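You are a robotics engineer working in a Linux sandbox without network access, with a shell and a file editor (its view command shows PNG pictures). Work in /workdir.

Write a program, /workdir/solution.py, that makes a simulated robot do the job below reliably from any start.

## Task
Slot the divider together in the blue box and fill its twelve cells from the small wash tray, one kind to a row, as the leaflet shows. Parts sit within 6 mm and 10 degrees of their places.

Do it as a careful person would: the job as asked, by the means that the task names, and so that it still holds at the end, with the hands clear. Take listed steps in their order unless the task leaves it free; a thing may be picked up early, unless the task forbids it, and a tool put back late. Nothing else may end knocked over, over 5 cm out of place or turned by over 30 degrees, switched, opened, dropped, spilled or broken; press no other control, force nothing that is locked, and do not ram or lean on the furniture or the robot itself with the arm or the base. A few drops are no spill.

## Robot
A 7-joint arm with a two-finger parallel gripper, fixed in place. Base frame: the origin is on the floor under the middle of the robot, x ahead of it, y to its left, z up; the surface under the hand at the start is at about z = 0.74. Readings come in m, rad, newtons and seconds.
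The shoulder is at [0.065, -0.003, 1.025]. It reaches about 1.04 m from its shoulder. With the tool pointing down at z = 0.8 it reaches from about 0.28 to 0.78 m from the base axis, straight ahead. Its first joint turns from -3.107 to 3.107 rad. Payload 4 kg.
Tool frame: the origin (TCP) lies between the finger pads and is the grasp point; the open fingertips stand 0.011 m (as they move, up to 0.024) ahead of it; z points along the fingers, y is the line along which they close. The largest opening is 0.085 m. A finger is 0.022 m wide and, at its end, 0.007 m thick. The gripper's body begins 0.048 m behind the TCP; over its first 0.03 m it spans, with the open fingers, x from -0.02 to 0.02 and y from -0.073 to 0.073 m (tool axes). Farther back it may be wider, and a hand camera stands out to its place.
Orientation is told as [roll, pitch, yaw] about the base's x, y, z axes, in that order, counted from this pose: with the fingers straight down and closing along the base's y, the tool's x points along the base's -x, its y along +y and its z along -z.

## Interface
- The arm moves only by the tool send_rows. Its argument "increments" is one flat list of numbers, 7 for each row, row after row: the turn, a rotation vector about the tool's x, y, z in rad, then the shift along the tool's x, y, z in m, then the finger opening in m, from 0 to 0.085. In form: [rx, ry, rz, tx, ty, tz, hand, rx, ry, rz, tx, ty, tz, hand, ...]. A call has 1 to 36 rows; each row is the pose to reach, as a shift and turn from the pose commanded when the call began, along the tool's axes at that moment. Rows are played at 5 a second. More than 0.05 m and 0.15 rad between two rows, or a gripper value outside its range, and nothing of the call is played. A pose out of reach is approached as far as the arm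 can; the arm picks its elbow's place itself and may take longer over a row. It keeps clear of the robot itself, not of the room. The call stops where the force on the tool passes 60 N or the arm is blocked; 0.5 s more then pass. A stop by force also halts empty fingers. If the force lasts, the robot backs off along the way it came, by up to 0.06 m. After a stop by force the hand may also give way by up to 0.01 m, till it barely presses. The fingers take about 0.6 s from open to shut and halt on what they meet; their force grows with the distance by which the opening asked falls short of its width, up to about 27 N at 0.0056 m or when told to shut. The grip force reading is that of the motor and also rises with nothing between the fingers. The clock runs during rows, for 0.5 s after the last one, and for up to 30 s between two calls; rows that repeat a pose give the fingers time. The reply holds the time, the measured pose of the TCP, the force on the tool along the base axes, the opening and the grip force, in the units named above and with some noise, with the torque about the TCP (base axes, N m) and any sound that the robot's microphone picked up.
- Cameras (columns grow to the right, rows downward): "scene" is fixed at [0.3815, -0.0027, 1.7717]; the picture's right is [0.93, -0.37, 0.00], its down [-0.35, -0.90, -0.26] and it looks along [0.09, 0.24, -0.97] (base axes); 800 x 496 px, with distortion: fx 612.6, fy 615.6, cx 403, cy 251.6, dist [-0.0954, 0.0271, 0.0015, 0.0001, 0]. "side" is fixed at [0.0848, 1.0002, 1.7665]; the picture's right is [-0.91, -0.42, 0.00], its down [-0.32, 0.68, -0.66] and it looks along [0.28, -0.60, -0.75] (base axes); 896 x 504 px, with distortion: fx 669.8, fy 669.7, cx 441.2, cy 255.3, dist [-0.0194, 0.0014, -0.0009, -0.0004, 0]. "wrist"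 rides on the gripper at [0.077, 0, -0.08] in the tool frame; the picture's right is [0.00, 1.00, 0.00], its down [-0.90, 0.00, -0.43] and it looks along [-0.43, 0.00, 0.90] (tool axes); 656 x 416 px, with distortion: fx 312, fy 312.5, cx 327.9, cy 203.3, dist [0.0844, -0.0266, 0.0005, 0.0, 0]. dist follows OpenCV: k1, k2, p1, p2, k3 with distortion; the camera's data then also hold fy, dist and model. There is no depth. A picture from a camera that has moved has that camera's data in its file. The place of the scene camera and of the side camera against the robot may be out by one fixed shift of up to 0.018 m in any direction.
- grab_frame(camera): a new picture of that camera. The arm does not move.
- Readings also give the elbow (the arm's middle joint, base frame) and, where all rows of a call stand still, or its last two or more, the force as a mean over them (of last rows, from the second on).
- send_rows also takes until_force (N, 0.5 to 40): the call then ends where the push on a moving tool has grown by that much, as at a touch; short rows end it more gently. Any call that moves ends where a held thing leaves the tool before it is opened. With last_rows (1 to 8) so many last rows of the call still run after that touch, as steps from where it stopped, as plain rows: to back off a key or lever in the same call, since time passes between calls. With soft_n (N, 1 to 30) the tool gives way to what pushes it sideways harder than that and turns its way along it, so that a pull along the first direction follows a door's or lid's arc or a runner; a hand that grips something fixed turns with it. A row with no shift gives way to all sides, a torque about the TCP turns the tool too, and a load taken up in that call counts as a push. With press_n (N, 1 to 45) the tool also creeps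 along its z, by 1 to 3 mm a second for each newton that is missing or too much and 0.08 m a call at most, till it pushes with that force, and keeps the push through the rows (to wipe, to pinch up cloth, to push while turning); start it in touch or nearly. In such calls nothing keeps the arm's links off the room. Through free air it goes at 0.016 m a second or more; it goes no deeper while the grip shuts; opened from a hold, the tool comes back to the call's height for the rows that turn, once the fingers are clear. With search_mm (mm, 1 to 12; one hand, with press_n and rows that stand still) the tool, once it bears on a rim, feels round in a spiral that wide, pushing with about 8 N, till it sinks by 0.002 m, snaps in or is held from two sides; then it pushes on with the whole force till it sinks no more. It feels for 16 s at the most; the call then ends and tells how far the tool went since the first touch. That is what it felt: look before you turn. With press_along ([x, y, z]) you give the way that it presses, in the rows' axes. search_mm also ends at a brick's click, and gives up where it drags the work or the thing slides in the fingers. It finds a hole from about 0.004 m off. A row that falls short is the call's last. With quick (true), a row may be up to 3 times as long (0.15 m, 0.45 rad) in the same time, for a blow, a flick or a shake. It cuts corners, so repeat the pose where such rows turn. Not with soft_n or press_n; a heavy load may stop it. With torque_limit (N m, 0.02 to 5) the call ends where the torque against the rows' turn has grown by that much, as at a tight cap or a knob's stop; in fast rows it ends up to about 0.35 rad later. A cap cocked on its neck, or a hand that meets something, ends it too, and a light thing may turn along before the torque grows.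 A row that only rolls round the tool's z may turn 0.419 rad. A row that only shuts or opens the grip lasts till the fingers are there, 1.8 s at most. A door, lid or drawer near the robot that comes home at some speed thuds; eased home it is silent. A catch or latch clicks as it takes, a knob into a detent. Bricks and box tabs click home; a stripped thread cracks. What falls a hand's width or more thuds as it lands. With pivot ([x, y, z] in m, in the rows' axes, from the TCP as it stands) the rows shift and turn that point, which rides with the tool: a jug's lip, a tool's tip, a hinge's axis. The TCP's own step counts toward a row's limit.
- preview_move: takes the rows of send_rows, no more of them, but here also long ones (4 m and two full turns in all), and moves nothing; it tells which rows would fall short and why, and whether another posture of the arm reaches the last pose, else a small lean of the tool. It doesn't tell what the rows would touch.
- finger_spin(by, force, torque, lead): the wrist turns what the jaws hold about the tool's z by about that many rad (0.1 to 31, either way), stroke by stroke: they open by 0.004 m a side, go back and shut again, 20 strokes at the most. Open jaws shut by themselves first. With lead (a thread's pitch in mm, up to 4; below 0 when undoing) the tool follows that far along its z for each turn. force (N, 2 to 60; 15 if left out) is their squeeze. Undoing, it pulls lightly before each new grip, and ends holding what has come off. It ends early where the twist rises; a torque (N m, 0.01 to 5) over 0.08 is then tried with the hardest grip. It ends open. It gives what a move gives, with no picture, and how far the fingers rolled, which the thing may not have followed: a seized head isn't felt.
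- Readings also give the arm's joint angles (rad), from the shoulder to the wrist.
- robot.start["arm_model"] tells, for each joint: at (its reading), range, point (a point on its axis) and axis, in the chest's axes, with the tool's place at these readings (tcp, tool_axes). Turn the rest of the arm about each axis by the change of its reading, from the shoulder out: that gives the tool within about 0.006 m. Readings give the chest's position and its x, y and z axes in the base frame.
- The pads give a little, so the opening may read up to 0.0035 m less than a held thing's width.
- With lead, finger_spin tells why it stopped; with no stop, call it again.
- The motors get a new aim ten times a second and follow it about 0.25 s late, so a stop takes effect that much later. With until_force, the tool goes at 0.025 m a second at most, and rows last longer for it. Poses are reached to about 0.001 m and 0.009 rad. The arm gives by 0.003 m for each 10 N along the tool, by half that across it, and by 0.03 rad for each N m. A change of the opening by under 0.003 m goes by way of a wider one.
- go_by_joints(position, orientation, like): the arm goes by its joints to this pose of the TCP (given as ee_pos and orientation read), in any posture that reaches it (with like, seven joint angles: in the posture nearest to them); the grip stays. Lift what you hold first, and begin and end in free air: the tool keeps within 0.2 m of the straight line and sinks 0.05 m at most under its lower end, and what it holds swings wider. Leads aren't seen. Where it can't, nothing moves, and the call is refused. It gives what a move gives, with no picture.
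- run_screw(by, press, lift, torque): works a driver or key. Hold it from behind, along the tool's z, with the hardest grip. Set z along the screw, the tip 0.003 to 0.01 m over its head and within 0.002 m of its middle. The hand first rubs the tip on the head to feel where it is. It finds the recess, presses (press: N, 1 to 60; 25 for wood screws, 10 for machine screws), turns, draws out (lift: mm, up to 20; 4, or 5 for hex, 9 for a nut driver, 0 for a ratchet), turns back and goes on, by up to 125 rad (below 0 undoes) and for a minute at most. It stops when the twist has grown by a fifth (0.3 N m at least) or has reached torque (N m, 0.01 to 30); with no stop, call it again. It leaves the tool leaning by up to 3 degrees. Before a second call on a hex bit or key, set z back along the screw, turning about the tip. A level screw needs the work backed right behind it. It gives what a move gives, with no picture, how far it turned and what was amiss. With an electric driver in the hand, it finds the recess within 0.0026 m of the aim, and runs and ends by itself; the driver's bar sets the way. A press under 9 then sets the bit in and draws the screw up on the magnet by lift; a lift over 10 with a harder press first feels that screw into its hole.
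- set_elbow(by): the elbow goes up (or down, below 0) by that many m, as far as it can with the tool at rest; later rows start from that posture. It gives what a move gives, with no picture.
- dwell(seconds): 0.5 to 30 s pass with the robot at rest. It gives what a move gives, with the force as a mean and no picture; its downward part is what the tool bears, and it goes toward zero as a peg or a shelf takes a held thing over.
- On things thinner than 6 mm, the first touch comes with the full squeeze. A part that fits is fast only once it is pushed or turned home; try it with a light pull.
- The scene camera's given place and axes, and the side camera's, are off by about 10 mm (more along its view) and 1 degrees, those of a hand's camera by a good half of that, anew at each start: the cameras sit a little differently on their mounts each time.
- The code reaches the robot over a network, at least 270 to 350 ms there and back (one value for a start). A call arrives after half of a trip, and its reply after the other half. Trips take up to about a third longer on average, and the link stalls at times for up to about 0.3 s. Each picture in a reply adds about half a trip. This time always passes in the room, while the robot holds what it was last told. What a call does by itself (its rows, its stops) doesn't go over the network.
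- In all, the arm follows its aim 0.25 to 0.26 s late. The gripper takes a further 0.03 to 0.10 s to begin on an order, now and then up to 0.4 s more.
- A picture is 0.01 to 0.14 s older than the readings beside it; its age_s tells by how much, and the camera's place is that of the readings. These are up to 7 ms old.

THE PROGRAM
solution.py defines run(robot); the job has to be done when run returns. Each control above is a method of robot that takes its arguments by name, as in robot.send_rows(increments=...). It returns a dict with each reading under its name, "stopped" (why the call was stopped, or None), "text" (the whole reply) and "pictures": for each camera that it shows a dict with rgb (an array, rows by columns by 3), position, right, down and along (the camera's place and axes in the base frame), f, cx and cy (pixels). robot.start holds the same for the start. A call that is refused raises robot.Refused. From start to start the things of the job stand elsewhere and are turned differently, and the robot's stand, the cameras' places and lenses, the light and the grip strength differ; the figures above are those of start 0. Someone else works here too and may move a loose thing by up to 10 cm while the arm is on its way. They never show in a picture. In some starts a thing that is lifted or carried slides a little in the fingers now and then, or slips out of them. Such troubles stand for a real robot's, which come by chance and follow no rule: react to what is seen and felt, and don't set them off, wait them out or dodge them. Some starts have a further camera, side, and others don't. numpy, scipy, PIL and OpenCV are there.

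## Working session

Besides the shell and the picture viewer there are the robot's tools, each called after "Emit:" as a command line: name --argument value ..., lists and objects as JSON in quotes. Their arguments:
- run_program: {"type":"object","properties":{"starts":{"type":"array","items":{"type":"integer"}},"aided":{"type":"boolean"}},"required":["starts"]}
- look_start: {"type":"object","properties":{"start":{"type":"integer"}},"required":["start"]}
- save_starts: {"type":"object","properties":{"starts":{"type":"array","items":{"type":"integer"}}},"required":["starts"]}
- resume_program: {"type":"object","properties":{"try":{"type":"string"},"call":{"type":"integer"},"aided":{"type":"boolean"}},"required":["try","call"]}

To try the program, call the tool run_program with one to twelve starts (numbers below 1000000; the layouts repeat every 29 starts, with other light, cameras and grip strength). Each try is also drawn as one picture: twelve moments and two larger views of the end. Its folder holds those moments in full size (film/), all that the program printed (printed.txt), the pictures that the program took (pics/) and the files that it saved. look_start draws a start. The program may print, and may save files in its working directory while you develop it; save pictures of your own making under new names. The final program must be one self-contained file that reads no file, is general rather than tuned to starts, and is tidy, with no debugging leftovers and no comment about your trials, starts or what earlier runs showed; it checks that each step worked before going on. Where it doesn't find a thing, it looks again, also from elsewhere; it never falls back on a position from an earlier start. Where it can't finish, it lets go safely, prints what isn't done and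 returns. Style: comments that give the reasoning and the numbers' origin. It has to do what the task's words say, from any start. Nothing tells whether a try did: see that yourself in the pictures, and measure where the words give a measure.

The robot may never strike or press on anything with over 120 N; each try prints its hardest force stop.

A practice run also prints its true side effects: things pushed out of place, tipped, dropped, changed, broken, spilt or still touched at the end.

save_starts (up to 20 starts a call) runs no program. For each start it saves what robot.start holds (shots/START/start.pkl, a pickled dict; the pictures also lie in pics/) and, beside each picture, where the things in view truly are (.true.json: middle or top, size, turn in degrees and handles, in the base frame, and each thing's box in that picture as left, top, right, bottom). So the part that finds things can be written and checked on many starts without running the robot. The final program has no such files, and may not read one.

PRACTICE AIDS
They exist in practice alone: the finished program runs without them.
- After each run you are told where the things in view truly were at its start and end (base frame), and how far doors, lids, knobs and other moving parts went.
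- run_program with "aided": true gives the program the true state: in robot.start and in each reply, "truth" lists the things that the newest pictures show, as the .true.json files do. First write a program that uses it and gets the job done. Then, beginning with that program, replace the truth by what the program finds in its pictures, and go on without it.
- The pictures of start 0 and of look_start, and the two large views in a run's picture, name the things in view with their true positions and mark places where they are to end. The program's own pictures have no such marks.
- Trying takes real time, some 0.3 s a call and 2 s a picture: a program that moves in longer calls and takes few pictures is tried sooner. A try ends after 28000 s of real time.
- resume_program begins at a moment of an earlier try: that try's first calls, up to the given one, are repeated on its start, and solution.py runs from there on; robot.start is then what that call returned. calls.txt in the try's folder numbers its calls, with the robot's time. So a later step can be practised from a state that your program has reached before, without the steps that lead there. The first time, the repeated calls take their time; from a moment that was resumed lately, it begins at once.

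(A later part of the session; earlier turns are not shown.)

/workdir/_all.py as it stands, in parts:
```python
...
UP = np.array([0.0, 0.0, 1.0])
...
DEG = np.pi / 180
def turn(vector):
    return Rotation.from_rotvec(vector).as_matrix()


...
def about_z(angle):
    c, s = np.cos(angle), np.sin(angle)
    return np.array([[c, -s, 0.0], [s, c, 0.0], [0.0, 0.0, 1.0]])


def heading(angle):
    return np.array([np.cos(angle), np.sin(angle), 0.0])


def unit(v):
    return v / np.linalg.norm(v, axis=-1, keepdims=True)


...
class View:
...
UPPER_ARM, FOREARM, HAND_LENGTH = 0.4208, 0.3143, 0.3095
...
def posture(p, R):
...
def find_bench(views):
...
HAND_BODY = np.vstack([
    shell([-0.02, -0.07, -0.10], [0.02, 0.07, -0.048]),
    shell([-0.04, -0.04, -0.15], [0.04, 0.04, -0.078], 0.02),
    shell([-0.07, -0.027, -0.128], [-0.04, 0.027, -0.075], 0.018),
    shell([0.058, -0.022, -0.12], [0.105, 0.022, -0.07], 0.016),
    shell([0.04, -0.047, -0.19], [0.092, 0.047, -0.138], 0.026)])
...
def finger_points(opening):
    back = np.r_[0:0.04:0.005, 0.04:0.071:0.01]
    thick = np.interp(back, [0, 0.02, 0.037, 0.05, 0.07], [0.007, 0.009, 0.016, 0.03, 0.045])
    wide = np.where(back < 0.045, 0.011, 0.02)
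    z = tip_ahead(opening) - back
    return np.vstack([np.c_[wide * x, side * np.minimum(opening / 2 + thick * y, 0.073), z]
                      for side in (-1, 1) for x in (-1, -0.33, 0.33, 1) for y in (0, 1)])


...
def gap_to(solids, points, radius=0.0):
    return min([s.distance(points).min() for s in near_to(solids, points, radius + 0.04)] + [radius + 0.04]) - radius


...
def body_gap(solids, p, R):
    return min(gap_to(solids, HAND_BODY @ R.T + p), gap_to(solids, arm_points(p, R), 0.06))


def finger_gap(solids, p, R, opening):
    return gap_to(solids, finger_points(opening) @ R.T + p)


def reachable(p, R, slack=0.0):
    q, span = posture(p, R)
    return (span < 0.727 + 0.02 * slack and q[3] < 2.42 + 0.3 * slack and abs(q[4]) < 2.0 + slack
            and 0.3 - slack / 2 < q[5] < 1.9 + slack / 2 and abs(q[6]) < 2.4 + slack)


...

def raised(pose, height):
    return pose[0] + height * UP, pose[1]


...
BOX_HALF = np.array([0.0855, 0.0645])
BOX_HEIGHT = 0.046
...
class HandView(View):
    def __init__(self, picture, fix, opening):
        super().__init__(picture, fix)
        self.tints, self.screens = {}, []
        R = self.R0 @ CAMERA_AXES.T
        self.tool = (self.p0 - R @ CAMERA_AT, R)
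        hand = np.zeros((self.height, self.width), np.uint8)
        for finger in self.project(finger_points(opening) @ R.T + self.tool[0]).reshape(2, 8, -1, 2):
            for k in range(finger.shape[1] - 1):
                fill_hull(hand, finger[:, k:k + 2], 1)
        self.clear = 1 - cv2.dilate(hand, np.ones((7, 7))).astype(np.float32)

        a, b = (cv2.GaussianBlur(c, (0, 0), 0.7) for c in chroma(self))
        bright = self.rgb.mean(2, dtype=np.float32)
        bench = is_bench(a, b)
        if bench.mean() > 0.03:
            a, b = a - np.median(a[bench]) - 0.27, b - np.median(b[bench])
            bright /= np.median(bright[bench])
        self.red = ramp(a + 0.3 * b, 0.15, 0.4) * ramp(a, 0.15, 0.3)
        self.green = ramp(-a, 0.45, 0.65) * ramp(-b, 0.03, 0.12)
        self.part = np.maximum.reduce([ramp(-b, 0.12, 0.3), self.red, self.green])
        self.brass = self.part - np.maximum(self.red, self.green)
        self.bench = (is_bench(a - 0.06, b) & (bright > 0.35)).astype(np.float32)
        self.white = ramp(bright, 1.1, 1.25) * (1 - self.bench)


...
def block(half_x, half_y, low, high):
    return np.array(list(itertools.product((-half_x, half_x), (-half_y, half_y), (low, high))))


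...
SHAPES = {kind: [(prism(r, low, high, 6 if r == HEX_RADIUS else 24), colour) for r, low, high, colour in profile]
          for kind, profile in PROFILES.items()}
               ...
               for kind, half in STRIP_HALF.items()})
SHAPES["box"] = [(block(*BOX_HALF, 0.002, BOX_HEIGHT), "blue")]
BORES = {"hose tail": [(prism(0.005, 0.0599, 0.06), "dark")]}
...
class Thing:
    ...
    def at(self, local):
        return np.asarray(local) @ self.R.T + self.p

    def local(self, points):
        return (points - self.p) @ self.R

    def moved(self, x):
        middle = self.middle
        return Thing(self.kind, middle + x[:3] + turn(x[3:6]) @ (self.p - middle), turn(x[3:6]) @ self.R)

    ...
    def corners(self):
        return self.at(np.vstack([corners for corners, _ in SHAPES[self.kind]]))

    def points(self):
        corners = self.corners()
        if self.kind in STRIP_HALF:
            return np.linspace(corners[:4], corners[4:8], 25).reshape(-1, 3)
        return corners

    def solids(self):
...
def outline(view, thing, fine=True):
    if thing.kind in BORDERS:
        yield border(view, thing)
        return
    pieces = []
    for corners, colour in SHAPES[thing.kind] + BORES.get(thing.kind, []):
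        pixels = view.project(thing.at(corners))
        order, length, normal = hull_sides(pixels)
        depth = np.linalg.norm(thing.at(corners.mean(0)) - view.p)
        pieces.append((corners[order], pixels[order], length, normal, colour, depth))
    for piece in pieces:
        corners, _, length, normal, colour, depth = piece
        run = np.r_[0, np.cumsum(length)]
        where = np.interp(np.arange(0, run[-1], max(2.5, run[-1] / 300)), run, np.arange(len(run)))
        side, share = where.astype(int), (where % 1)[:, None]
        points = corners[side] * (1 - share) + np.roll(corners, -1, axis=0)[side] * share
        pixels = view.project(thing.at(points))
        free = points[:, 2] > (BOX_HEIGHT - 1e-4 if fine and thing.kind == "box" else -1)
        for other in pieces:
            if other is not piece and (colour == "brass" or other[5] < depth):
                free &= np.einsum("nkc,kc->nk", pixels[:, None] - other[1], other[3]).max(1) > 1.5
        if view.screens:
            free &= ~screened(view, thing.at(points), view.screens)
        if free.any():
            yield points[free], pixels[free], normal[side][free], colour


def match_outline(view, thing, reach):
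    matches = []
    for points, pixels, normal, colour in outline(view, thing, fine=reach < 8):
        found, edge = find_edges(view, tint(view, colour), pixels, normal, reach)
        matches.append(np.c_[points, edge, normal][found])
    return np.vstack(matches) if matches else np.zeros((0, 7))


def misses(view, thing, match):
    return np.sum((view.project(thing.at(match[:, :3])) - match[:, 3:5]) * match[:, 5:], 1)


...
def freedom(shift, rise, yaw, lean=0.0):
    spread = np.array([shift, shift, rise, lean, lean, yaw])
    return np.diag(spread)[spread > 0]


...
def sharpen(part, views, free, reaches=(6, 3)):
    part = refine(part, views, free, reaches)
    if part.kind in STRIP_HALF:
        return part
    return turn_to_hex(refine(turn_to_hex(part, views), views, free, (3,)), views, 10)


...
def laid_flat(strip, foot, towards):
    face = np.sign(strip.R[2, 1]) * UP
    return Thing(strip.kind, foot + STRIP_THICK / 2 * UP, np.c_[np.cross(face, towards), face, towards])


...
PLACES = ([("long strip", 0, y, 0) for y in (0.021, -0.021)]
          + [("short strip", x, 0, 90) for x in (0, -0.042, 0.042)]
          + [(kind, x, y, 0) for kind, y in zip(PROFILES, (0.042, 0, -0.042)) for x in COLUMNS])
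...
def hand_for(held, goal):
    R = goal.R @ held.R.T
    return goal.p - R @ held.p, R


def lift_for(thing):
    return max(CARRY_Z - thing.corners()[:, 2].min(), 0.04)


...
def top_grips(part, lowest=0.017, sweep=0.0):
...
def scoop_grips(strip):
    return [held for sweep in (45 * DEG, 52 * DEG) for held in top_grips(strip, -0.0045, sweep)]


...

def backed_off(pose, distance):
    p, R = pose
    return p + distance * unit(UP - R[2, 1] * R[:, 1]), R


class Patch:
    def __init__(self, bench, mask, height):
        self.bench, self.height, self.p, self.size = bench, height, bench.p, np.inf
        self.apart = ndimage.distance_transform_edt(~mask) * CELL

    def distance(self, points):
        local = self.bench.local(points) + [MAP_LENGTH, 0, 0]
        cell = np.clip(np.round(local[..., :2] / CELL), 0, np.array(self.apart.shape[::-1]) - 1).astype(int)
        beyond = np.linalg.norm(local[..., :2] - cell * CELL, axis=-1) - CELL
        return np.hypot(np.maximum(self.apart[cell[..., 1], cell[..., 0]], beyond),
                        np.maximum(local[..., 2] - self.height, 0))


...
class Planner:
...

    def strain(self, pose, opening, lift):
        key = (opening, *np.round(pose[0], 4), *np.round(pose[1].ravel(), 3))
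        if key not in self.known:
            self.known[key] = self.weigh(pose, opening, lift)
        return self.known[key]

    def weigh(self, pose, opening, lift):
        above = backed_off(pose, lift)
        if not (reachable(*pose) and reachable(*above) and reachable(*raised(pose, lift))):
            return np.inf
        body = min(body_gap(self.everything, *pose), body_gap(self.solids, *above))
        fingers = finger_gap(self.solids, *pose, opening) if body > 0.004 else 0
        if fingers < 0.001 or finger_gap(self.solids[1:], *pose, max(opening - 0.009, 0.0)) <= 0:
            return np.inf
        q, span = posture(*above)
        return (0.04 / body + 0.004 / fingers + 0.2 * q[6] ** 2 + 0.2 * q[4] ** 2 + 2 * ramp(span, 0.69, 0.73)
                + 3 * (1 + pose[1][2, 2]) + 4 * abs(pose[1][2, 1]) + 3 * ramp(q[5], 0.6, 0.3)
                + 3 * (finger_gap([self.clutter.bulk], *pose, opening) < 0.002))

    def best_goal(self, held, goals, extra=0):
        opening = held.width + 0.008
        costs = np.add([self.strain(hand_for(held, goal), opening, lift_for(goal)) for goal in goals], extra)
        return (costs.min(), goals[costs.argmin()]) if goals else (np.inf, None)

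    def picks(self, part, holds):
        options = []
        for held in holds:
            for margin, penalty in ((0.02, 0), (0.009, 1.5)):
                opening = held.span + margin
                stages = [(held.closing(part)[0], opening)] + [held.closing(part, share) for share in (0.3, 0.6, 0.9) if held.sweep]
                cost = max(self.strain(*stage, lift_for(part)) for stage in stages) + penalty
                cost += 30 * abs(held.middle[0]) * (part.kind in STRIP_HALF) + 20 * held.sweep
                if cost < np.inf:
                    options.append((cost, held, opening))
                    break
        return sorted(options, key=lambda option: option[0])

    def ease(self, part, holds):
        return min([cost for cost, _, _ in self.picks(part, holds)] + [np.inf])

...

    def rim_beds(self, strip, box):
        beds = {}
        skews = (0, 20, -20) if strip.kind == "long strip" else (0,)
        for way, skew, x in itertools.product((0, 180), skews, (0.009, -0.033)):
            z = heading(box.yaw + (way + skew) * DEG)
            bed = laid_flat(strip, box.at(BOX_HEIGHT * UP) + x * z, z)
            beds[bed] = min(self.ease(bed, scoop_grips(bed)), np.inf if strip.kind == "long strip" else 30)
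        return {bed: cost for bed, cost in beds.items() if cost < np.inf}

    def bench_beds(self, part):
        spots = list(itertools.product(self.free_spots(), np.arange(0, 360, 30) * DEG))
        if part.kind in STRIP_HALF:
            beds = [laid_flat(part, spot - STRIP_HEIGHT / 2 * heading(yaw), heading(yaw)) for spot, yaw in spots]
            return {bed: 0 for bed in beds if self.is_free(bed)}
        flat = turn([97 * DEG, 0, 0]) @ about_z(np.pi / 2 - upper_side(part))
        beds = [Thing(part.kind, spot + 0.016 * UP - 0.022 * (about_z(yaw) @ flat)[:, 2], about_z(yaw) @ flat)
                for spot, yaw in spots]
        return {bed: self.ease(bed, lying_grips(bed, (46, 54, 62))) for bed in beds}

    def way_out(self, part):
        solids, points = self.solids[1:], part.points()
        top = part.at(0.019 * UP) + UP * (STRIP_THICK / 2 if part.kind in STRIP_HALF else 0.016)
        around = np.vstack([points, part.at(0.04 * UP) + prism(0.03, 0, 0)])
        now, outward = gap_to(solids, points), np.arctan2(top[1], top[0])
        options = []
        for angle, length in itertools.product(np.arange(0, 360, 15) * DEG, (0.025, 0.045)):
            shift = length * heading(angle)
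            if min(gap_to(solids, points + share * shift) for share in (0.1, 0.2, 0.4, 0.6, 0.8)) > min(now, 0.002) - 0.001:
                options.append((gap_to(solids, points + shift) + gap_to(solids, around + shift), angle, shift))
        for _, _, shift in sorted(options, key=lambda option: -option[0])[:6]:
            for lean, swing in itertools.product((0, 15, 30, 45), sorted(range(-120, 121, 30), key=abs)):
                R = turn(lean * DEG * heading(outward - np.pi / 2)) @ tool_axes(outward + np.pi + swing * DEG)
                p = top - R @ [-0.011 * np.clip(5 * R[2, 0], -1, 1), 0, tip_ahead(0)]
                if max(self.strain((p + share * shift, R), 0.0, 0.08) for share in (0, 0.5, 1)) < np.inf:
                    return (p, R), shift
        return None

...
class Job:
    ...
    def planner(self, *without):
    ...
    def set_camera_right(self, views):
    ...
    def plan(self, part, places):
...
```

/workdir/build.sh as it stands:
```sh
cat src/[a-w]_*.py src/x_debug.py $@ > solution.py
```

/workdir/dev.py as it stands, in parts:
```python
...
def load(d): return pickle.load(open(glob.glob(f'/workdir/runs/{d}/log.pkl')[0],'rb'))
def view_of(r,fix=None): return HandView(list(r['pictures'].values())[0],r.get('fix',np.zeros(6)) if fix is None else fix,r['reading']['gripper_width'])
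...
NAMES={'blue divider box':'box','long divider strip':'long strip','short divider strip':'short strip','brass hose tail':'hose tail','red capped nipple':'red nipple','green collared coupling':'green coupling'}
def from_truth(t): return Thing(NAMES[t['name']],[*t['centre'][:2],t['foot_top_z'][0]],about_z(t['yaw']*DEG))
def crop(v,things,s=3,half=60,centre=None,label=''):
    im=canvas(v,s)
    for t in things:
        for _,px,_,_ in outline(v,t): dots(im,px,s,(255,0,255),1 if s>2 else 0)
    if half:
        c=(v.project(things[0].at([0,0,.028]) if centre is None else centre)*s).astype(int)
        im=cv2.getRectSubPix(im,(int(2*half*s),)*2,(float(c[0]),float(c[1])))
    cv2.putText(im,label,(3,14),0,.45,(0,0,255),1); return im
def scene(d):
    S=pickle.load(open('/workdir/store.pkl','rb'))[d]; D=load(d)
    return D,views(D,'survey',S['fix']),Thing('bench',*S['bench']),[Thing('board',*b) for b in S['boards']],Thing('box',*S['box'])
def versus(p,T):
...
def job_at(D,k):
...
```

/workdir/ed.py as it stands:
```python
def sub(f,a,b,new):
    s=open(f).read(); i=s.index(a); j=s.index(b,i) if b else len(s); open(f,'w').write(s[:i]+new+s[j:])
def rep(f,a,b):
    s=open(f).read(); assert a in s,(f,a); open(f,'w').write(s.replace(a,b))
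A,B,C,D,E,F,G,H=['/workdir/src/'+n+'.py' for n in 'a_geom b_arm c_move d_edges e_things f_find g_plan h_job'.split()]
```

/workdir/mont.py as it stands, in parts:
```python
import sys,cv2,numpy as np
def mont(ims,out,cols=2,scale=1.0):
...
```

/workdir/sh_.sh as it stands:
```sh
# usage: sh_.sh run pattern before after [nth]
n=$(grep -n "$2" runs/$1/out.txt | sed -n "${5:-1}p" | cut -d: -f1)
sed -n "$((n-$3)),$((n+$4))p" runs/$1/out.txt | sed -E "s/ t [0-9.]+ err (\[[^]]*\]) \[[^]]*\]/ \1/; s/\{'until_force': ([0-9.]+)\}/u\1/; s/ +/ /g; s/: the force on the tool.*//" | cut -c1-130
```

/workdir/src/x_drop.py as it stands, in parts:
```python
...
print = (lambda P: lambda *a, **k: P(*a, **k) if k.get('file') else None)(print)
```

```bash
cd /workdir && grep -nE "==|inspect \[|DRAG|TROUBLE|SURVEY|plan pitch" runs/022_start19/out.txt | head -14 | cut -c1-130; sh sh_.sh 022_start19 "met something" 8 0 1; sh sh_.sh 022_start16 "met something" 12 0 1; sh sh_.sh 022_start18 "no room" 9 0 1; sh sh_.sh 022_start18 "slipped" 12 0 4
```

```text
31:SURVEY done 0 parts {'red nipple': 4, 'green coupling': 4, 'hose tail': 4, 'long strip': 2, 'short strip': 3} []
32:== long strip [0.42 0.58 0.75] 0
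33:   plan pitch 0 0.023 via None
60:== long strip [0.44 0.61 0.75] 0
61:== short strip [0.4  0.55 0.75] 0
62:   plan pitch 0 0.023 via (array([-0.58,  0.24,  0.  ]), 0)
77:TROUBLE a short strip slipped from the fingers
112:SURVEY done 1 parts {'green coupling': 4, 'red nipple': 4, 'hose tail': 4, 'short strip': 3, 'long strip': 1} [('short strip',
113:== long strip [0.44 0.61 0.75] 0
114:== short strip [0.41 0.56 0.77] 90
121:   inspect [0.38 0.53 0.77] 89.283 0.905 0.991 T[ 0.1 -0.3  2.1] 0.1 tilt 90
122:   plan pitch -15 0.047 via (array([-0.7 ,  0.04,  0.  ]), 90)
128:TROUBLE the fingers met something beside a short strip
169:SURVEY done 1 parts {'green coupling': 4, 'red nipple': 4, 'hose tail': 4, 'long strip': 1, 'short strip': 3} [('short strip',
 pic 34 inspect
 inspect [0.38 0.53 0.77] 89.283 0.905 0.991 T[ 0.1 -0.3 2.1] 0.1 tilt 90
 plan pitch -15 0.047 via (array([-0.7 , 0.04, 0. ]), 90)
 play 5 [-0.06 -0.43 1.11] z 0.849 F [ 1.4 0.7 -1.2] w 0.047 
 play 2 [-0.26 -0.23 -0.61] z 0.832 F [0.1 0. 0.6] w 0.047 
 play 9 u4.0 [-0.16 -0.83 13.79] z 0.807 F [-0.8 0. 1. ] w 0.047 stopped in row 8
 play 3 u4.0 [ 0.24 -0.23 13.79] z 0.807 F [-0.3 -0.4 0.8] w 0.047 stopped in row 3
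 play 6 u12 [-0.46 -0.73 0.29] z 0.833 F [ 0.4 -0.4 0.9] w 0.047 
TROUBLE the fingers met something beside a short strip
 pic 66 inspect
 play 15 [ 0.61 -0.55 -0.02] z 0.879 F [-0.6 0.3 0. ] w 0.046 
 pic 67 inspect
 play 15 [ 0.53 -0.35 0.88] z 0.88 F [ 0. -0.3 0.4] w 0.046 
 pic 68 inspect
 inspect [0.48 0.48 0.79] 90.148 0.885 1.303 T[-0.1 -0.1 1.9] -0.0 tilt 90
 plan pitch 10 0.05 via None
 play 20 [-0.22 0.23 0.39] z 0.82 F [0.1 0. 0. ] w 0.05 
 play 2 [-0.32 0.03 0.19] z 0.82 F [ 1.3 0.8 -0.4] w 0.05 
 play 9 u4.0 [-7.61 6.88 11.8 ] z 0.803 F [ 0. -0.3 0.6] w 0.05 stopped in row 8
 play 4 u4.0 [-7.81 7.18 11.6 ] z 0.803 F [ 1. -0.7 0.7] w 0.05 stopped in row 2
 play 5 u12 [-1.22 0.53 -0.01] z 0.82 F [-0.2 -0.8 0. ] w 0.05 
TROUBLE the fingers met something beside a short strip
 play 31 [ 0.76 -0.96 0.43] z 0.828 F [ 0.5 -0.5 -0.5] w 0.053 
 play 2 [ 0.76 -0.46 0.53] z 0.828 F [-0.6 0.1 -1. ] w 0.053 
 play 9 u4.0 [-1.2 -1.1 0.49] z 0.797 F [-0.6 -0.3 0.3] w 0.053 
 play 1 u4.0 [0.7 0.8 0.79] z 0.797 F [-0.1 0. -0.8] w 0.053 
 play 1 u4.0 [ 0.3 0. -1.41] z 0.795 F [-0.7 0. 0.6] w 0.053 
 play 16 [ 0.6 -0.56 -0.84] z 0.805 F [-0.3 -0.5 -0.7] w 0.003 
 play 4 [ 0.5 -0.36 -0.94] z 0.805 F [-0.6 -0.2 -0.1] w 0.003 
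 play 5 u12 [ 1.06 0.44 -1.07] z 0.825 F [ 0.1 0.2 -0.6] w 0.003 
 play 4 [-0.04 -0.06 -0.37] z 0.866 F [-0.8 0.2 0.3] w 0.003 
TROUBLE the hand has no room at the box
 play 15 [ 0.49 -0.85 1.42] z 0.861 F [ 0.3 -0.1 0.7] w 0.01 
 pic 98 inspect
 inspect [0.28 0.4 0.77] 89.557 0.722 1.212 T[-0.6 -0.7 1.6] -0.2 tilt 90
 plan pitch 0 0.058 via (array([-0.4 , 0.25, 0.05]), 90)
 play 5 [ 0.63 -0.9 0.22] z 0.846 F [-0.2 -0.3 0.2] w 0.058 
 play 2 [ 0.23 -1.2 1.14] z 0.832 F [ 0.2 -0.1 0.2] w 0.058 
 play 9 u4.0 [-0.77 -0.1 0.04] z 0.79 F [-0.3 -0.6 0.7] w 0.058 
 play 4 [-0.47 -0. 0.04] z 0.79 F [0. 0.5 1.3] w 0.045 
 play 4 u2 [ 0.33 -0.7 1.94] z 0.789 F [0.6 0.9 0.5] w 0.045 stopped in row 4
 play 4 [0.3 0.8 1.9] z 0.791 F [-0.3 0.6 5.6] w 0.04 
 play 6 u12 [-1.64 0.17 -0.1 ] z 0.814 F [ 0.1 0.1 -2.3] w 0.04 
 play 4 [-1.54 0.97 1.6 ] z 0.856 F [ 0.7 0. -0.2] w 0.003 
TROUBLE a short strip slipped from the fingers
```

```bash
cd /workdir && cat > t52.py <<'EOF'
from dev import *
D=load('022_start19'); j=job_at(D,17); j.bumps=[]
part=[p for p in j.parts if p.kind=='long strip'][0]; P=j.planner(part)
print([ (j.bench.local(b.p), (b.yaw-j.bench.yaw)/DEG) for b in j.boards], j.bench.local(part.p), (part.yaw-j.bench.yaw)/DEG, [b.local(part.p) for b in j.boards])
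for held in top_grips(part):
    pose=hand_for(held,part); up=raised(pose,lift_for(part))
    print(reachable(*pose),reachable(*up),np.array([body_gap(P.everything,*pose),body_gap(P.solids,*up),gap_to(P.solids,HAND_BODY@pose[1].T+pose[0]),finger_gap(P.solids,*pose,.012)])*1e3)
ims=[crop(view_of(D['log'][k],j.fix),j.boards+j.parts,1,0,label=str(k)) for k in (2,3,13,14)]
mont(ims,'/tmp/m.png',2,1)
EOF
python t52.py
```

```text
[(array([-0.44,  0.35,  0.  ]), np.float64(-0.10244251672769641)), (array([-1.18,  0.35,  0.  ]), np.float64(-0.13048402570786102))] [-0.71  0.3   0.01] 10.149174360627098 [array([-0.27, -0.06, -0.02]), array([ 0.47, -0.05, -0.02])]
True False [40.   40.   40.   28.91]
True False [40.   40.   40.   28.91]
True False [40.   40.   40.   28.91]
True False [40.   40.   40.   28.91]
True False [40.   40.   40.   28.91]
True False [40.   40.   40.   28.91]
True False [40.   40.   40.   28.91]
False False [40.   40.   40.   28.91]
False False [40.   40.   40.   28.91]
True False [40.   40.   40.   28.91]
True False [33.94 40.   33.94 28.92]
False False [38.53 40.   38.53 28.92]
False False [35.78 40.   38.53 28.92]
True False [33.94 40.   33.94 28.92]
```

View /tmp/m.png

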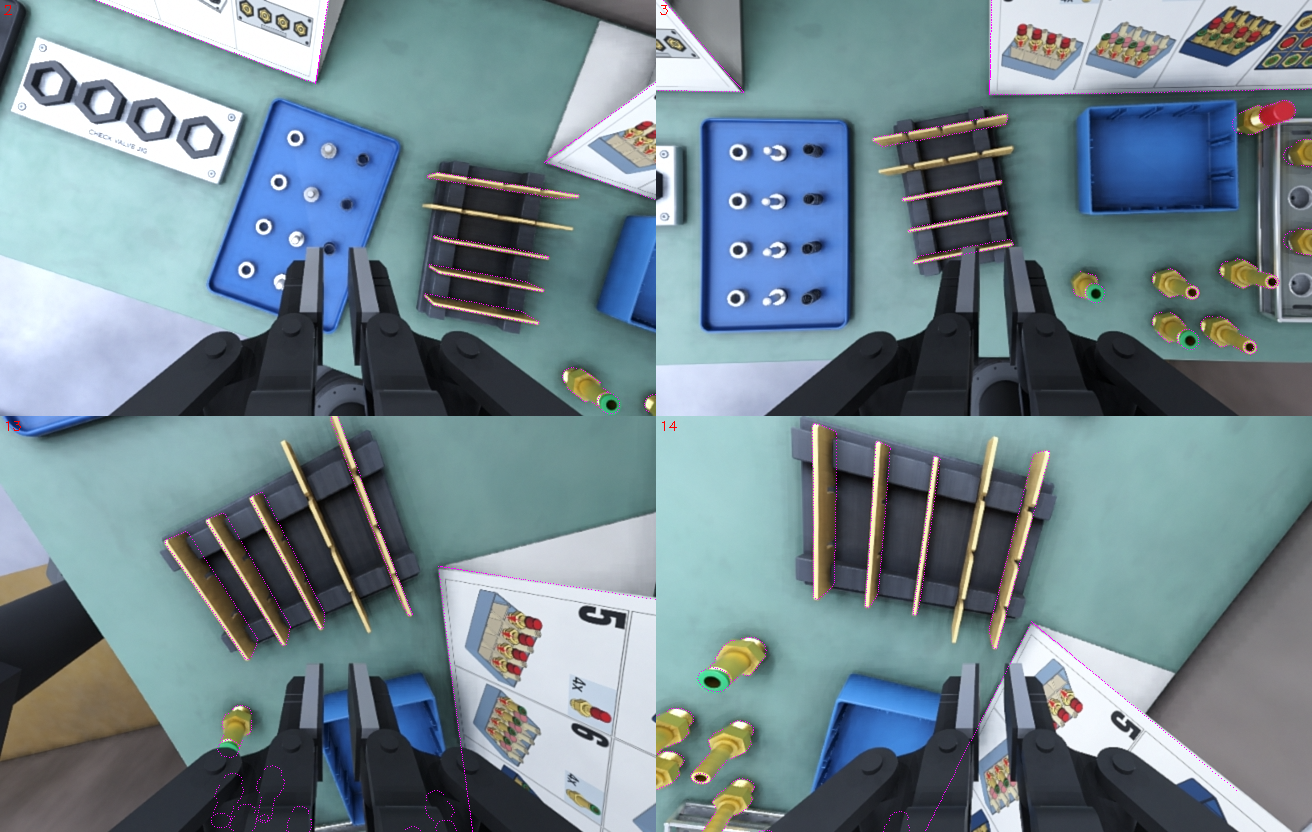

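```bash
cd /workdir && cat > t53.py <<'EOF'
from dev import *
import dev
say=dev.say=lambda *a:None
cases=[('022_start16',[66,67,68]),('022_start19',[32,33,34]),('022_start18',[96,97,98]),('016_start9',[113,114,115])]
for shrink,h in ((0,.046),(.0003,.046),(.0006,.046),(0,.045)):
    dev.BOX_HEIGHT=h
    SHAPES['box']=[(block(*(BOX_HALF-shrink),0.002,h),'blue')]
    out=[]
    for run,ks in cases:
        D=load(run); V=[view_of(r,np.zeros(6)) for r in D['log'][:13] if r['tag'] in('survey','box')] if run!='016_start9' else [view_of(r,np.zeros(6)) for r in D['log'][13:26]]
        j=job_at(D,ks[-1]); j.done=set(); j.set_camera_right(V)
        rms=np.mean(np.concatenate([np.minimum(abs(misses(v,j.box,match_outline(v,j.box,3))),1) for v in V[-3:]+V[:1]]))
        W=[view_of(D['log'][k],j.fix) for k in ks]; T=D['log'][ks[-1]]['reading']['truth']
        part=[p for p in j.parts if p.lean>1 and 'strip' in p.kind][0]
        f=sharpen(part,W,freedom(.003,.003,.05,.05),(10,6,3)); m=np.concatenate([misses(v,f,match_outline(v,f,3)) for v in W])
        out.append(np.r_[versus(f,T)[0][:3],rms,np.median(m)])
    print(shrink,h,*out)
EOF
python t53.py
```

```text
0 0.046 [-0.08 -0.13  1.9   0.18 -0.22] [ 0.09 -0.32  2.09  0.16 -0.18] [-0.55 -0.67  1.62  0.18 -0.04] [-0.02  0.74  1.62  0.16 -0.13]
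0.0003 0.046 [-0.22 -0.29  1.75  0.24 -0.15] [-0.04 -0.27  1.8   0.23 -0.1 ] [-0.5  -0.63  1.26  0.17 -0.01] [-0.05  0.63  1.43  0.17 -0.03]
0.0006 0.046 [-0.23 -0.28  1.57  0.32 -0.06] [-0.15 -0.2   1.47  0.3  -0.04] [-0.45 -0.61  0.93  0.2   0.1 ] [-0.07  0.66  1.23  0.21  0.06]
0 0.045 [-0.11 -0.16  0.9   0.19 -0.23] [ 0.07 -0.32  1.08  0.17 -0.16] [-0.57 -0.66  0.62  0.18 -0.06] [-0.01  0.8   0.55  0.16 -0.12]
```

```bash
cd /workdir && cat > p.py <<'EOF'
from ed import *
rep(E,'block(*BOX_HALF, 0.002, BOX_HEIGHT)','block(*BOX_HALF, 0.002, BOX_HEIGHT - 0.0012)')
rep(E,'free = points[:, 2] > (BOX_HEIGHT - 1e-4 if fine and thing.kind == "box" else -1)','free = points[:, 2] > (corners[:, 2].max() - 1e-4 if fine and thing.kind == "box" else -1)')
rep(C,'for x in (-1, -0.33, 0.33, 1) for y in (0, 1)])','for x in np.linspace(-1, 1, 6) for y in (0, 0.5, 1)])')
rep(D,'.reshape(2, 8, -1, 2)','.reshape(2, 18, -1, 2)')
rep(C,'''def raised(pose, height):
    return pose[0] + height * UP, pose[1]
''','''def within_reach(p, R):
    q, span = posture(p, R)
    lean = np.clip((span - 0.725) / HAND_LENGTH * 1.1, 0, 3 * DEG)
    return p, turn(lean * heading(q[0] - np.pi / 2)) @ R


def raised(pose, height):
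    return within_reach(pose[0] + height * UP, pose[1])


def backed_off(pose, distance):
    p, R = pose
    return within_reach(p + distance * unit(UP - R[2, 1] * R[:, 1]), R)
''')
sub(G,'def backed_off','class Patch','')
sub(G,'    def strain(','        q, span = posture(*above)','''    def strain(self, pose, width, opening, lift):
        key = (width, opening, *np.round(pose[0], 4), *np.round(pose[1].ravel(), 3))
        if key not in self.known:
            self.known[key] = self.weigh(pose, width, opening, lift)
        return self.known[key]

    def weigh(self, pose, width, opening, lift):
        above = backed_off(pose, lift)
        if not (reachable(*pose) and reachable(*above) and reachable(*raised(pose, lift))):
            return np.inf
        body = min(body_gap(self.everything, *pose), body_gap(self.solids, *above))
        fingers = finger_gap(self.solids, *pose, opening) if body > 0.004 else 0
        if fingers < 0.001:
            return np.inf
        coming = [(*backed_off(pose, distance), opening) for distance in (0.007, 0.014, 0.021) if abs(pose[1][2, 1]) > 0.1]
        closing = [(*pose, gap) for gap in np.arange(width + 0.001, opening, 0.009)]
        if any(finger_gap(self.solids[1:], *stage) <= 0.0004 for stage in coming + closing):
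            return np.inf
''')
rep(G,'''        opening = held.width + 0.008
        costs = np.add([self.strain(hand_for(held, goal), opening, lift_for(goal)) for goal in goals], extra)''','''        costs = np.add([self.strain(hand_for(held, goal), held.width, held.width + 0.008, lift_for(goal))
                        for goal in goals], extra)''')
sub(G,'                stages = [(held.closing','                cost += 30','''                cost = self.strain(held.closing(part)[0], held.span, opening, lift_for(part)) + penalty
                for pose, gap in (held.closing(part, share) for share in (0.25, 0.5, 0.75, 1) if held.sweep):
                    cost = cost if finger_gap(self.solids, *pose, gap) > 0.001 else np.inf
''')
rep(G,'self.strain((p + share * shift, R), 0.0, 0.08)','self.strain((p + share * shift, R), 0.0, 0.0, 0.08)')
rep(G,'top_grips(strip, -0.0045, sweep)','top_grips(strip, -0.003, sweep)')
sub(G,'    def rim_beds','    def bench_beds','''    def rim_beds(self, strip, box):
        beds = {}
        for way, x in itertools.product((0, 180), (0.009, -0.033)):
            for skew in (0, 20, -20) if strip.kind == "long strip" else (0,):
                towards = heading(box.yaw + (way + skew) * DEG)
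                bed = laid_flat(strip, box.at(BOX_HEIGHT * UP) + x * towards, towards)
                beds[bed] = self.ease(bed, scoop_grips(bed)) if strip.kind == "long strip" else 10
            if strip.kind == "short strip":
                beds[bed.moved(np.r_[0.004 * towards - 0.001 * UP, 20 * DEG * np.cross(towards, UP)])] = 0
        return {bed: cost for bed, cost in beds.items() if cost < np.inf}

''')
EOF
python p.py; cat > t54.py <<'EOF'
from dev import *
for k in range(29):
    s=pickle.load(open(f'shots/{k}/start.pkl','rb')); c,y,_=find_bench([View(s['pictures']['scene'])]); bench=Thing('bench',c,about_z(y))
    T=json.load(open(glob.glob(f'shots/{k}/pics/*scene.true.json')[0])); T=T if isinstance(T,list) else T['things']
    P=[from_truth(t) for t in T if t['name'] in NAMES]
    print(k,round(max(posture(*hand_for(top_grips(p)[0],p))[1] for p in P if 'strip' in p.kind),3),end='; ')
D=load('022_start19'); j=job_at(D,17); j.bumps=[]
for part in j.parts:
    t=time.time(); r=j.plan(part,[p for p in PLACES if p[0]==part.kind and p not in j.done]); print(part.kind,bool(r),round(time.time()-t,1),end='; ')
EOF
python t54.py
```

```text
0 0.6; 1 0.726; 2 0.682; 3 0.698; 4 0.676; 5 0.731; 6 0.673; 7 0.675; 8 0.631; 9 0.578; 10 0.676; 11 0.658; 12 0.64; 13 0.683; 14 0.6; 15 0.561; 16 0.703; 17 0.641; 18 0.574; 19 0.721; 20 0.661; 21 0.706; 22 0.647; 23 0.627; 24 0.65; 25 0.607; 26 0.64; 27 0.638; 28 0.618; red nipple True 0.2; green coupling True 2.3; red nipple True 0.8; green coupling True 0.7; red nipple True 1.1; red nipple True 0.6; hose tail True 1.5; green coupling True 0.9; green coupling True 0.9; hose tail True 1.4; hose tail True 1.9; hose tail True 1.2; long strip True 0.1; short strip True 0.1; short strip True 0.1; short strip True 0.1; 
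```

```bash
cd /workdir && sed -i 's/(span - 0.725)/(span - 0.726)/' src/c_move.py && sh build.sh
```

```text
(no output)
```

Emit:
run_program --starts '[19,21,22,23,24,25,26]' --aided true

```text
start 19: the program ran to its end; ended at 840 s after 414 calls; force stops 0; side effects: none; picture: runs/023_start19/film.png
truly, at the start (base frame, m): blue divider box middle [0.598, 0.396, 0.763], turned -43.0 degrees; long divider strip middle [0.439, 0.608, 0.771], turned -35.0 degrees; long divider strip middle [0.417, 0.577, 0.771], turned -35.0 degrees; short divider strip middle [0.395, 0.546, 0.771], turned -35.0 degrees; short divider strip middle [0.374, 0.515, 0.771], turned -35.0 degrees; short divider strip middle [0.352, 0.483, 0.771], turned -35.0 degrees; brass hose tail middle [0.507, 0.186, 0.77], turned -59.0 degrees; brass hose tail middle [0.656, 0.195, 0.776], turned 157.0 degrees; brass hose tail middle [0.576, 0.219, 0.77], turned 131.0 degrees; brass hose tail middle [0.506, 0.27, 0.77], turned 62.0 degrees; red capped nipple middle [0.649, 0.024, 0.769], turned -1.0 degrees; red capped nipple middle [0.91, 0.327, 0.769], turned 65.0 degrees; red capped nipple middle [0.722, 0.343, 0.769], turned -169.0 degrees; red capped nipple middle [0.863, 0.103, 0.769], turned 92.0 degrees; green collared coupling middle [0.732, 0.012, 0.768], turned -55.0 degrees; green collared coupling middle [0.733, 0.272, 0.774], turned 160.0 degrees
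truly, at the end (base frame, m): blue divider box middle [0.596, 0.396, 0.763], turned -43.0 degrees; long divider strip middle [0.611, 0.411, 0.765], turned -43.0 degrees; long divider strip middle [0.582, 0.381, 0.765], turned 137.0 degrees; short divider strip middle [0.626, 0.367, 0.765], turned -133.0 degrees; short divider strip middle [0.596, 0.397, 0.765], turned -133.0 degrees; short divider strip middle [0.565, 0.425, 0.765], turned -133.0 degrees; brass hose tail middle [0.609, 0.441, 0.776], turned -44.0 degrees; brass hose tail middle [0.58, 0.469, 0.776], turned -163.0 degrees; brass hose tail middle [0.671, 0.384, 0.776], turned 136.0 degrees; brass hose tail middle [0.64, 0.412, 0.776], turned 77.0 degrees; red capped nipple middle [0.581, 0.41, 0.775], turned 17.0 degrees; red capped nipple middle [0.641, 0.353, 0.775], turned 77.0 degrees; red capped nipple middle [0.612, 0.381, 0.775], turned -164.0 degrees; red capped nipple middle [0.55, 0.44, 0.775], turned 77.0 degrees; green collared coupling middle [0.522, 0.409, 0.774], turned -165.0 degrees; green collared coupling middle [0.614, 0.322, 0.774], turned 136.0 degrees

start 21: the program ran to its end; ended at 2202 s after 1000 calls; force stops 0; side effects: none; picture: runs/023_start21/film.png
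truly, at the start (base frame, m): blue divider box middle [0.432, 0.483, 0.763], turned 150.0 degrees; long divider strip middle [0.326, 0.649, 0.771], turned -68.0 degrees; long divider strip middle [0.291, 0.635, 0.771], turned -68.0 degrees; short divider strip middle [0.256, 0.621, 0.771], turned -68.0 degrees; short divider strip middle [0.22, 0.607, 0.771], turned -68.0 degrees; short divider strip middle [0.185, 0.593, 0.771], turned -68.0 degrees; brass hose tail middle [0.359, 0.348, 0.77], turned 38.0 degrees; brass hose tail middle [0.317, 0.388, 0.77], turned -51.0 degrees; brass hose tail middle [0.665, 0.263, 0.776], turned 141.0 degrees; brass hose tail middle [0.686, 0.2, 0.77], turned 137.0 degrees; red capped nipple middle [0.424, 0.24, 0.769], turned 44.0 degrees; red capped nipple middle [0.828, 0.318, 0.769], turned -173.0 degrees; red capped nipple middle [0.481, 0.208, 0.769], turned -46.0 degrees; red capped nipple middle [0.778, 0.386, 0.769], turned 162.0 degrees; green collared coupling middle [0.745, 0.173, 0.768], turned -135.0 degrees; green collared coupling middle [0.627, 0.378, 0.774], turned 160.0 degrees
truly, at the end (base frame, m): blue divider box middle [0.432, 0.484, 0.763], turned 150.0 degrees; long divider strip middle [0.442, 0.502, 0.765], turned 150.0 degrees; long divider strip middle [0.421, 0.466, 0.765], turned 150.0 degrees; short divider strip middle [0.468, 0.463, 0.765], turned -120.0 degrees; short divider strip middle [0.431, 0.484, 0.765], turned -120.0 degrees; short divider strip middle [0.395, 0.505, 0.765], turned -120.0 degrees; brass hose tail middle [0.471, 0.509, 0.776], turned 30.0 degrees; brass hose tail middle [0.435, 0.53, 0.776], turned -31.0 degrees; brass hose tail middle [0.508, 0.489, 0.776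], turned 150.0 degrees; brass hose tail middle [0.399, 0.551, 0.776], turned -151.0 degrees; red capped nipple middle [0.413, 0.493, 0.775], turned 90.0 degrees; red capped nipple middle [0.828, 0.318, 0.769], turned -173.0 degrees; red capped nipple middle [0.451, 0.473, 0.775], turned -32.0 degrees; red capped nipple middle [0.484, 0.459, 0.777], turned 135.0 degrees; green collared coupling middle [0.745, 0.173, 0.768], turned -135.0 degrees; green collared coupling middle [0.627, 0.378, 0.774], turned 160.0 degrees
a part does not sit as it should; looking again
a red nipple slipped from the fingers; looking again
no red nipple can be taken; looking again
no red nipple can be taken; looking again
no red nipple can be taken; looking again
no red nipple can be taken; looking again
no red nipple can be taken; looking again
no red nipple can be taken; looking again
no red nipple can be taken; looking again
no red nipple can be taken; looking again
no green coupling can be taken; looking again
no green coupling can be taken; looking again
no green coupling can be taken; looking again
no green coupling can be taken; looking again
no green coupling can be taken; looking again
no green coupling can be taken; looking again
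no green coupling can be taken; looking again
no green coupling can be taken; looking again
Not in place: 2 x red nipple, 4 x green coupling

start 22: the program ran to its end; ended at 1042 s after 506 calls; force stops 0; side effects: none; picture: runs/023_start22/film.png
truly, at the start (base frame, m): blue divider box middle [0.36, 0.373, 0.763], turned -37.0 degrees; long divider strip middle [0.301, 0.595, 0.771], turned -44.0 degrees; long divider strip middle [0.275, 0.568, 0.771], turned -44.0 degrees; short divider strip middle [0.248, 0.54, 0.771], turned -44.0 degrees; short divider strip middle [0.222, 0.513, 0.771], turned -44.0 degrees; short divider strip middle [0.195, 0.486, 0.771], turned -44.0 degrees; brass hose tail middle [0.771, 0.156, 0.77], turned 25.0 degrees; brass hose tail middle [0.47, 0.256, 0.77], turned 105.0 degrees; brass hose tail middle [0.509, 0.321, 0.77], turned 173.0 degrees; brass hose tail middle [0.469, 0.476, 0.77], turned 31.0 degrees; red capped nipple middle [0.701, 0.088, 0.769], turned -28.0 degrees; red capped nipple middle [0.779, 0.425, 0.769], turned -114.0 degrees; red capped nipple middle [0.581, 0.365, 0.769], turned 141.0 degrees; red capped nipple middle [0.518, 0.415, 0.769], turned -34.0 degrees; green collared coupling middle [0.607, 0.015, 0.768], turned -76.0 degrees; green collared coupling middle [0.323, 0.258, 0.768], turned -125.0 degrees
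truly, at the end (base frame, m): blue divider box middle [0.357, 0.373, 0.763], turned -37.0 degrees; long divider strip middle [0.344, 0.357, 0.765], turned 143.0 degrees; long divider strip middle [0.369, 0.39, 0.765], turned 143.0 degrees; short divider strip middle [0.39, 0.348, 0.765], turned -127.0 degrees; short divider strip middle [0.322, 0.399, 0.765], turned -127.0 degrees; short divider strip middle [0.357, 0.373, 0.765], turned -127.0 degrees; brass hose tail middle [0.33, 0.445, 0.776], turned -97.0 degrees; brass hose tail middle [0.365, 0.419, 0.776], turned 143.0 degrees; brass hose tail middle [0.398, 0.394, 0.776], turned -157.0 degrees; brass hose tail middle [0.431, 0.37, 0.776], turned 22.0 degrees; red capped nipple middle [0.305, 0.411, 0.775], turned -158.0 degrees; red capped nipple middle [0.407, 0.336, 0.775], turned 143.0 degrees; red capped nipple middle [0.373, 0.36, 0.775], turned -156.0 degrees; red capped nipple middle [0.34, 0.386, 0.775], turned 26.0 degrees; green collared coupling middle [0.379, 0.303, 0.774], turned 142.0 degrees; green collared coupling middle [0.315, 0.354, 0.774], turned -97.0 degrees
a red nipple slipped from the fingers; looking again

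start 23: the program ran to its end; ended at 877 s after 411 calls; force stops 0; side effects: none; picture: runs/023_start23/film.png
truly, at the start (base frame, m): blue divider box middle [0.544, 0.385, 0.763], turned -50.0 degrees; long divider strip middle [0.354, 0.548, 0.771], turned -44.0 degrees; long divider strip middle [0.328, 0.521, 0.771], turned -44.0 degrees; short divider strip middle [0.302, 0.493, 0.771], turned -44.0 degrees; short divider strip middle [0.275, 0.465, 0.771], turned -44.0 degrees; short divider strip middle [0.249, 0.438, 0.771], turned -44.0 degrees; brass hose tail middle [0.78, 0.081, 0.77], turned 50.0 degrees; brass hose tail middle [0.372, 0.401, 0.77], turned -153.0 degrees; brass hose tail middle [0.424, 0.271, 0.77], turned -47.0 degrees; brass hose tail middle [0.703, 0.036, 0.77], turned 16.0 degrees; red capped nipple middle [0.656, -0.046, 0.769], turned 160.0 degrees; red capped nipple middle [0.81, 0.151, 0.769], turned -135.0 degrees; red capped nipple middle [0.324, 0.365, 0.769], turned 179.0 degrees; red capped nipple middle [0.532, 0.061, 0.769], turned -116.0 degrees; green collared coupling middle [0.501, 0.116, 0.768], turned -22.0 degrees; green collared coupling middle [0.83, 0.318, 0.768], turned -62.0 degrees
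truly, at the end (base frame, m): blue divider box middle [0.542, 0.386, 0.763], turned -49.0 degrees; long divider strip middle [0.557, 0.399, 0.765], turned 131.0 degrees; long divider strip middle [0.525, 0.372, 0.765], turned 131.0 degrees; short divider strip middle [0.569, 0.354, 0.765], turned -139.0 degrees; short divider strip middle [0.541, 0.386, 0.765], turned -139.0 degrees; short divider strip middle [0.513, 0.417, 0.765], turned -139.0 degrees; brass hose tail middle [0.532, 0.46, 0.776], turned 67.0 degrees; brass hose tail middle [0.587, 0.396, 0.776], turned -169.0 degrees; brass hose tail middle [0.559, 0.429, 0.776], turned -47.0 degrees; brass hose tail middle [0.614, 0.367, 0.776], turned -169.0 degrees; red capped nipple middle [0.582, 0.34, 0.775], turned -55.0 degrees; red capped nipple middle [0.501, 0.432, 0.775], turned -169.0 degrees; red capped nipple middle [0.528, 0.402, 0.775], turned -170.0 degrees; red capped nipple middle [0.556, 0.37, 0.775], turned -48.0 degrees; green collared coupling middle [0.497, 0.375, 0.774], turned 11.0 degrees; green collared coupling middle [0.468, 0.406, 0.774], turned -169.0 degrees

start 24: the program ran to its end; ended at 818 s after 423 calls; force stops 0; side effects: none; picture: runs/023_start24/film.png
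truly, at the start (base frame, m): blue divider box middle [0.526, 0.374, 0.763], turned -39.0 degrees; long divider strip middle [0.392, 0.554, 0.771], turned -36.0 degrees; long divider strip middle [0.37, 0.523, 0.771], turned -36.0 degrees; short divider strip middle [0.348, 0.492, 0.771], turned -36.0 degrees; short divider strip middle [0.325, 0.461, 0.771], turned -36.0 degrees; short divider strip middle [0.303, 0.431, 0.771], turned -36.0 degrees; brass hose tail middle [0.612, -0.007, 0.77], turned 135.0 degrees; brass hose tail middle [0.436, 0.218, 0.77], turned -25.0 degrees; brass hose tail middle [0.874, 0.174, 0.77], turned 9.0 degrees; brass hose tail middle [0.384, 0.335, 0.77], turned 116.0 degrees; red capped nipple middle [0.544, 0.051, 0.769], turned 46.0 degrees; red capped nipple middle [0.503, 0.239, 0.769], turned -52.0 degrees; red capped nipple middle [0.659, 0.198, 0.775], turned 146.0 degrees; red capped nipple middle [0.823, 0.331, 0.769], turned 22.0 degrees; green collared coupling middle [0.502, 0.099, 0.768], turned -57.0 degrees; green collared coupling middle [0.697, 0.236, 0.774], turned 160.0 degrees
truly, at the end (base frame, m): blue divider box middle [0.524, 0.373, 0.763], turned -38.0 degrees; long divider strip middle [0.537, 0.389, 0.765], turned 142.0 degrees; long divider strip middle [0.511, 0.356, 0.765], turned 142.0 degrees; short divider strip middle [0.557, 0.346, 0.765], turned -128.0 degrees; short divider strip middle [0.524, 0.373, 0.765], turned -128.0 degrees; short divider strip middle [0.49, 0.399, 0.765], turned -128.0 degrees; brass hose tail middle [0.566, 0.39, 0.776], turned -159.0 degrees; brass hose tail middle [0.533, 0.419, 0.776], turned 21.0 degrees; brass hose tail middle [0.501, 0.444, 0.776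], turned 82.0 degrees; brass hose tail middle [0.6, 0.367, 0.776], turned 83.0 degrees; red capped nipple middle [0.541, 0.359, 0.775], turned 82.0 degrees; red capped nipple middle [0.507, 0.384, 0.775], turned -38.0 degrees; red capped nipple middle [0.571, 0.334, 0.775], turned 142.0 degrees; red capped nipple middle [0.475, 0.413, 0.775], turned -98.0 degrees; green collared coupling middle [0.482, 0.354, 0.774], turned -38.0 degrees; green collared coupling middle [0.546, 0.301, 0.774], turned 142.0 degrees

start 25: the program ran to its end; ended at 1207 s after 588 calls; force stops 0; side effects: none; picture: runs/023_start25/film.png
truly, at the start (base frame, m): blue divider box middle [0.404, 0.427, 0.763], turned -41.0 degrees; long divider strip middle [0.244, 0.573, 0.771], turned -73.0 degrees; long divider strip middle [0.208, 0.561, 0.771], turned -73.0 degrees; short divider strip middle [0.171, 0.55, 0.771], turned -73.0 degrees; short divider strip middle [0.135, 0.538, 0.771], turned -73.0 degrees; short divider strip middle [0.099, 0.527, 0.771], turned -73.0 degrees; brass hose tail middle [0.36, 0.245, 0.77], turned -158.0 degrees; brass hose tail middle [0.183, 0.355, 0.77], turned -126.0 degrees; brass hose tail middle [0.76, 0.254, 0.77], turned -63.0 degrees; brass hose tail middle [0.555, 0.036, 0.77], turned 136.0 degrees; red capped nipple middle [0.23, 0.387, 0.769], turned -110.0 degrees; red capped nipple middle [0.556, 0.229, 0.775], turned 52.0 degrees; red capped nipple middle [0.448, 0.287, 0.769], turned 118.0 degrees; red capped nipple middle [0.694, 0.267, 0.769], turned 59.0 degrees; green collared coupling middle [0.666, 0.152, 0.768], turned 18.0 degrees; green collared coupling middle [0.383, 0.159, 0.768], turned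 108.0 degrees
truly, at the end (base frame, m): blue divider box middle [0.404, 0.426, 0.763], turned -41.0 degrees; long divider strip middle [0.418, 0.442, 0.765], turned -41.0 degrees; long divider strip middle [0.391, 0.41, 0.765], turned -41.0 degrees; short divider strip middle [0.372, 0.453, 0.765], turned -131.0 degrees; short divider strip middle [0.435, 0.398, 0.765], turned -131.0 degrees; short divider strip middle [0.405, 0.425, 0.765], turned -131.0 degrees; brass hose tail middle [0.478, 0.417, 0.776], turned 79.0 degrees; brass hose tail middle [0.447, 0.443, 0.776], turned -102.0 degrees; brass hose tail middle [0.416, 0.472, 0.776], turned 19.0 degrees; brass hose tail middle [0.385, 0.499, 0.776], turned -160.0 degrees; red capped nipple middle [0.387, 0.44, 0.775], turned -99.0 degrees; red capped nipple middle [0.454, 0.384, 0.775], turned 140.0 degrees; red capped nipple middle [0.42, 0.412, 0.775], turned 79.0 degrees; red capped nipple middle [0.357, 0.466, 0.775], turned 138.0 degrees; green collared coupling middle [0.424, 0.352, 0.774], turned -105.0 degrees; green collared coupling middle [0.361, 0.409, 0.774], turned 140.0 degrees
a hose tail slipped from the fingers; looking again
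a hose tail slipped from the fingers; looking again

start 26: the program ran to its end; ended at 804 s after 416 calls; force stops 0; side effects: none; picture: runs/023_start26/film.png
truly, at the start (base frame, m): blue divider box middle [0.446, 0.458, 0.763], turned -51.0 degrees; long divider strip middle [0.25, 0.606, 0.771], turned -32.0 degrees; long divider strip middle [0.229, 0.574, 0.771], turned -32.0 degrees; short divider strip middle [0.209, 0.541, 0.771], turned -32.0 degrees; short divider strip middle [0.189, 0.509, 0.771], turned -32.0 degrees; short divider strip middle [0.168, 0.477, 0.771], turned -32.0 degrees; brass hose tail middle [0.358, 0.267, 0.77], turned -169.0 degrees; brass hose tail middle [0.295, 0.424, 0.77], turned -25.0 degrees; brass hose tail middle [0.708, 0.168, 0.77], turned -134.0 degrees; brass hose tail middle [0.446, 0.17, 0.77], turned -93.0 degrees; red capped nipple middle [0.372, 0.37, 0.769], turned 56.0 degrees; red capped nipple middle [0.77, 0.216, 0.769], turned 79.0 degrees; red capped nipple middle [0.568, 0.06, 0.769], turned -46.0 degrees; red capped nipple middle [0.668, 0.266, 0.775], turned 147.0 degrees; green collared coupling middle [0.778, 0.333, 0.768], turned -95.0 degrees; green collared coupling middle [0.676, 0.112, 0.768], turned 177.0 degrees
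truly, at the end (base frame, m): blue divider box middle [0.441, 0.459, 0.763], turned -51.0 degrees; long divider strip middle [0.457, 0.472, 0.765], turned -51.0 degrees; long divider strip middle [0.425, 0.445, 0.765], turned -51.0 degrees; short divider strip middle [0.414, 0.491, 0.765], turned -141.0 degrees; short divider strip middle [0.441, 0.459, 0.765], turned -141.0 degrees; short divider strip middle [0.468, 0.426, 0.765], turned -141.0 degrees; brass hose tail middle [0.486, 0.468, 0.776], turned -171.0 degrees; brass hose tail middle [0.433, 0.535, 0.776], turned 8.0 degrees; brass hose tail middle [0.514, 0.435, 0.776], turned -111.0 degrees; brass hose tail middle [0.46, 0.5, 0.776], turned -49.0 degrees; red capped nipple middle [0.427, 0.475, 0.775], turned 68.0 degrees; red capped nipple middle [0.479, 0.412, 0.775], turned -112.0 degrees; red capped nipple middle [0.454, 0.444, 0.775], turned -171.0 degrees; red capped nipple middle [0.401, 0.506, 0.775], turned -172.0 degrees; green collared coupling middle [0.369, 0.481, 0.774], turned -111.0 degrees; green collared coupling middle [0.448, 0.382, 0.774], turned 129.0 degrees
```

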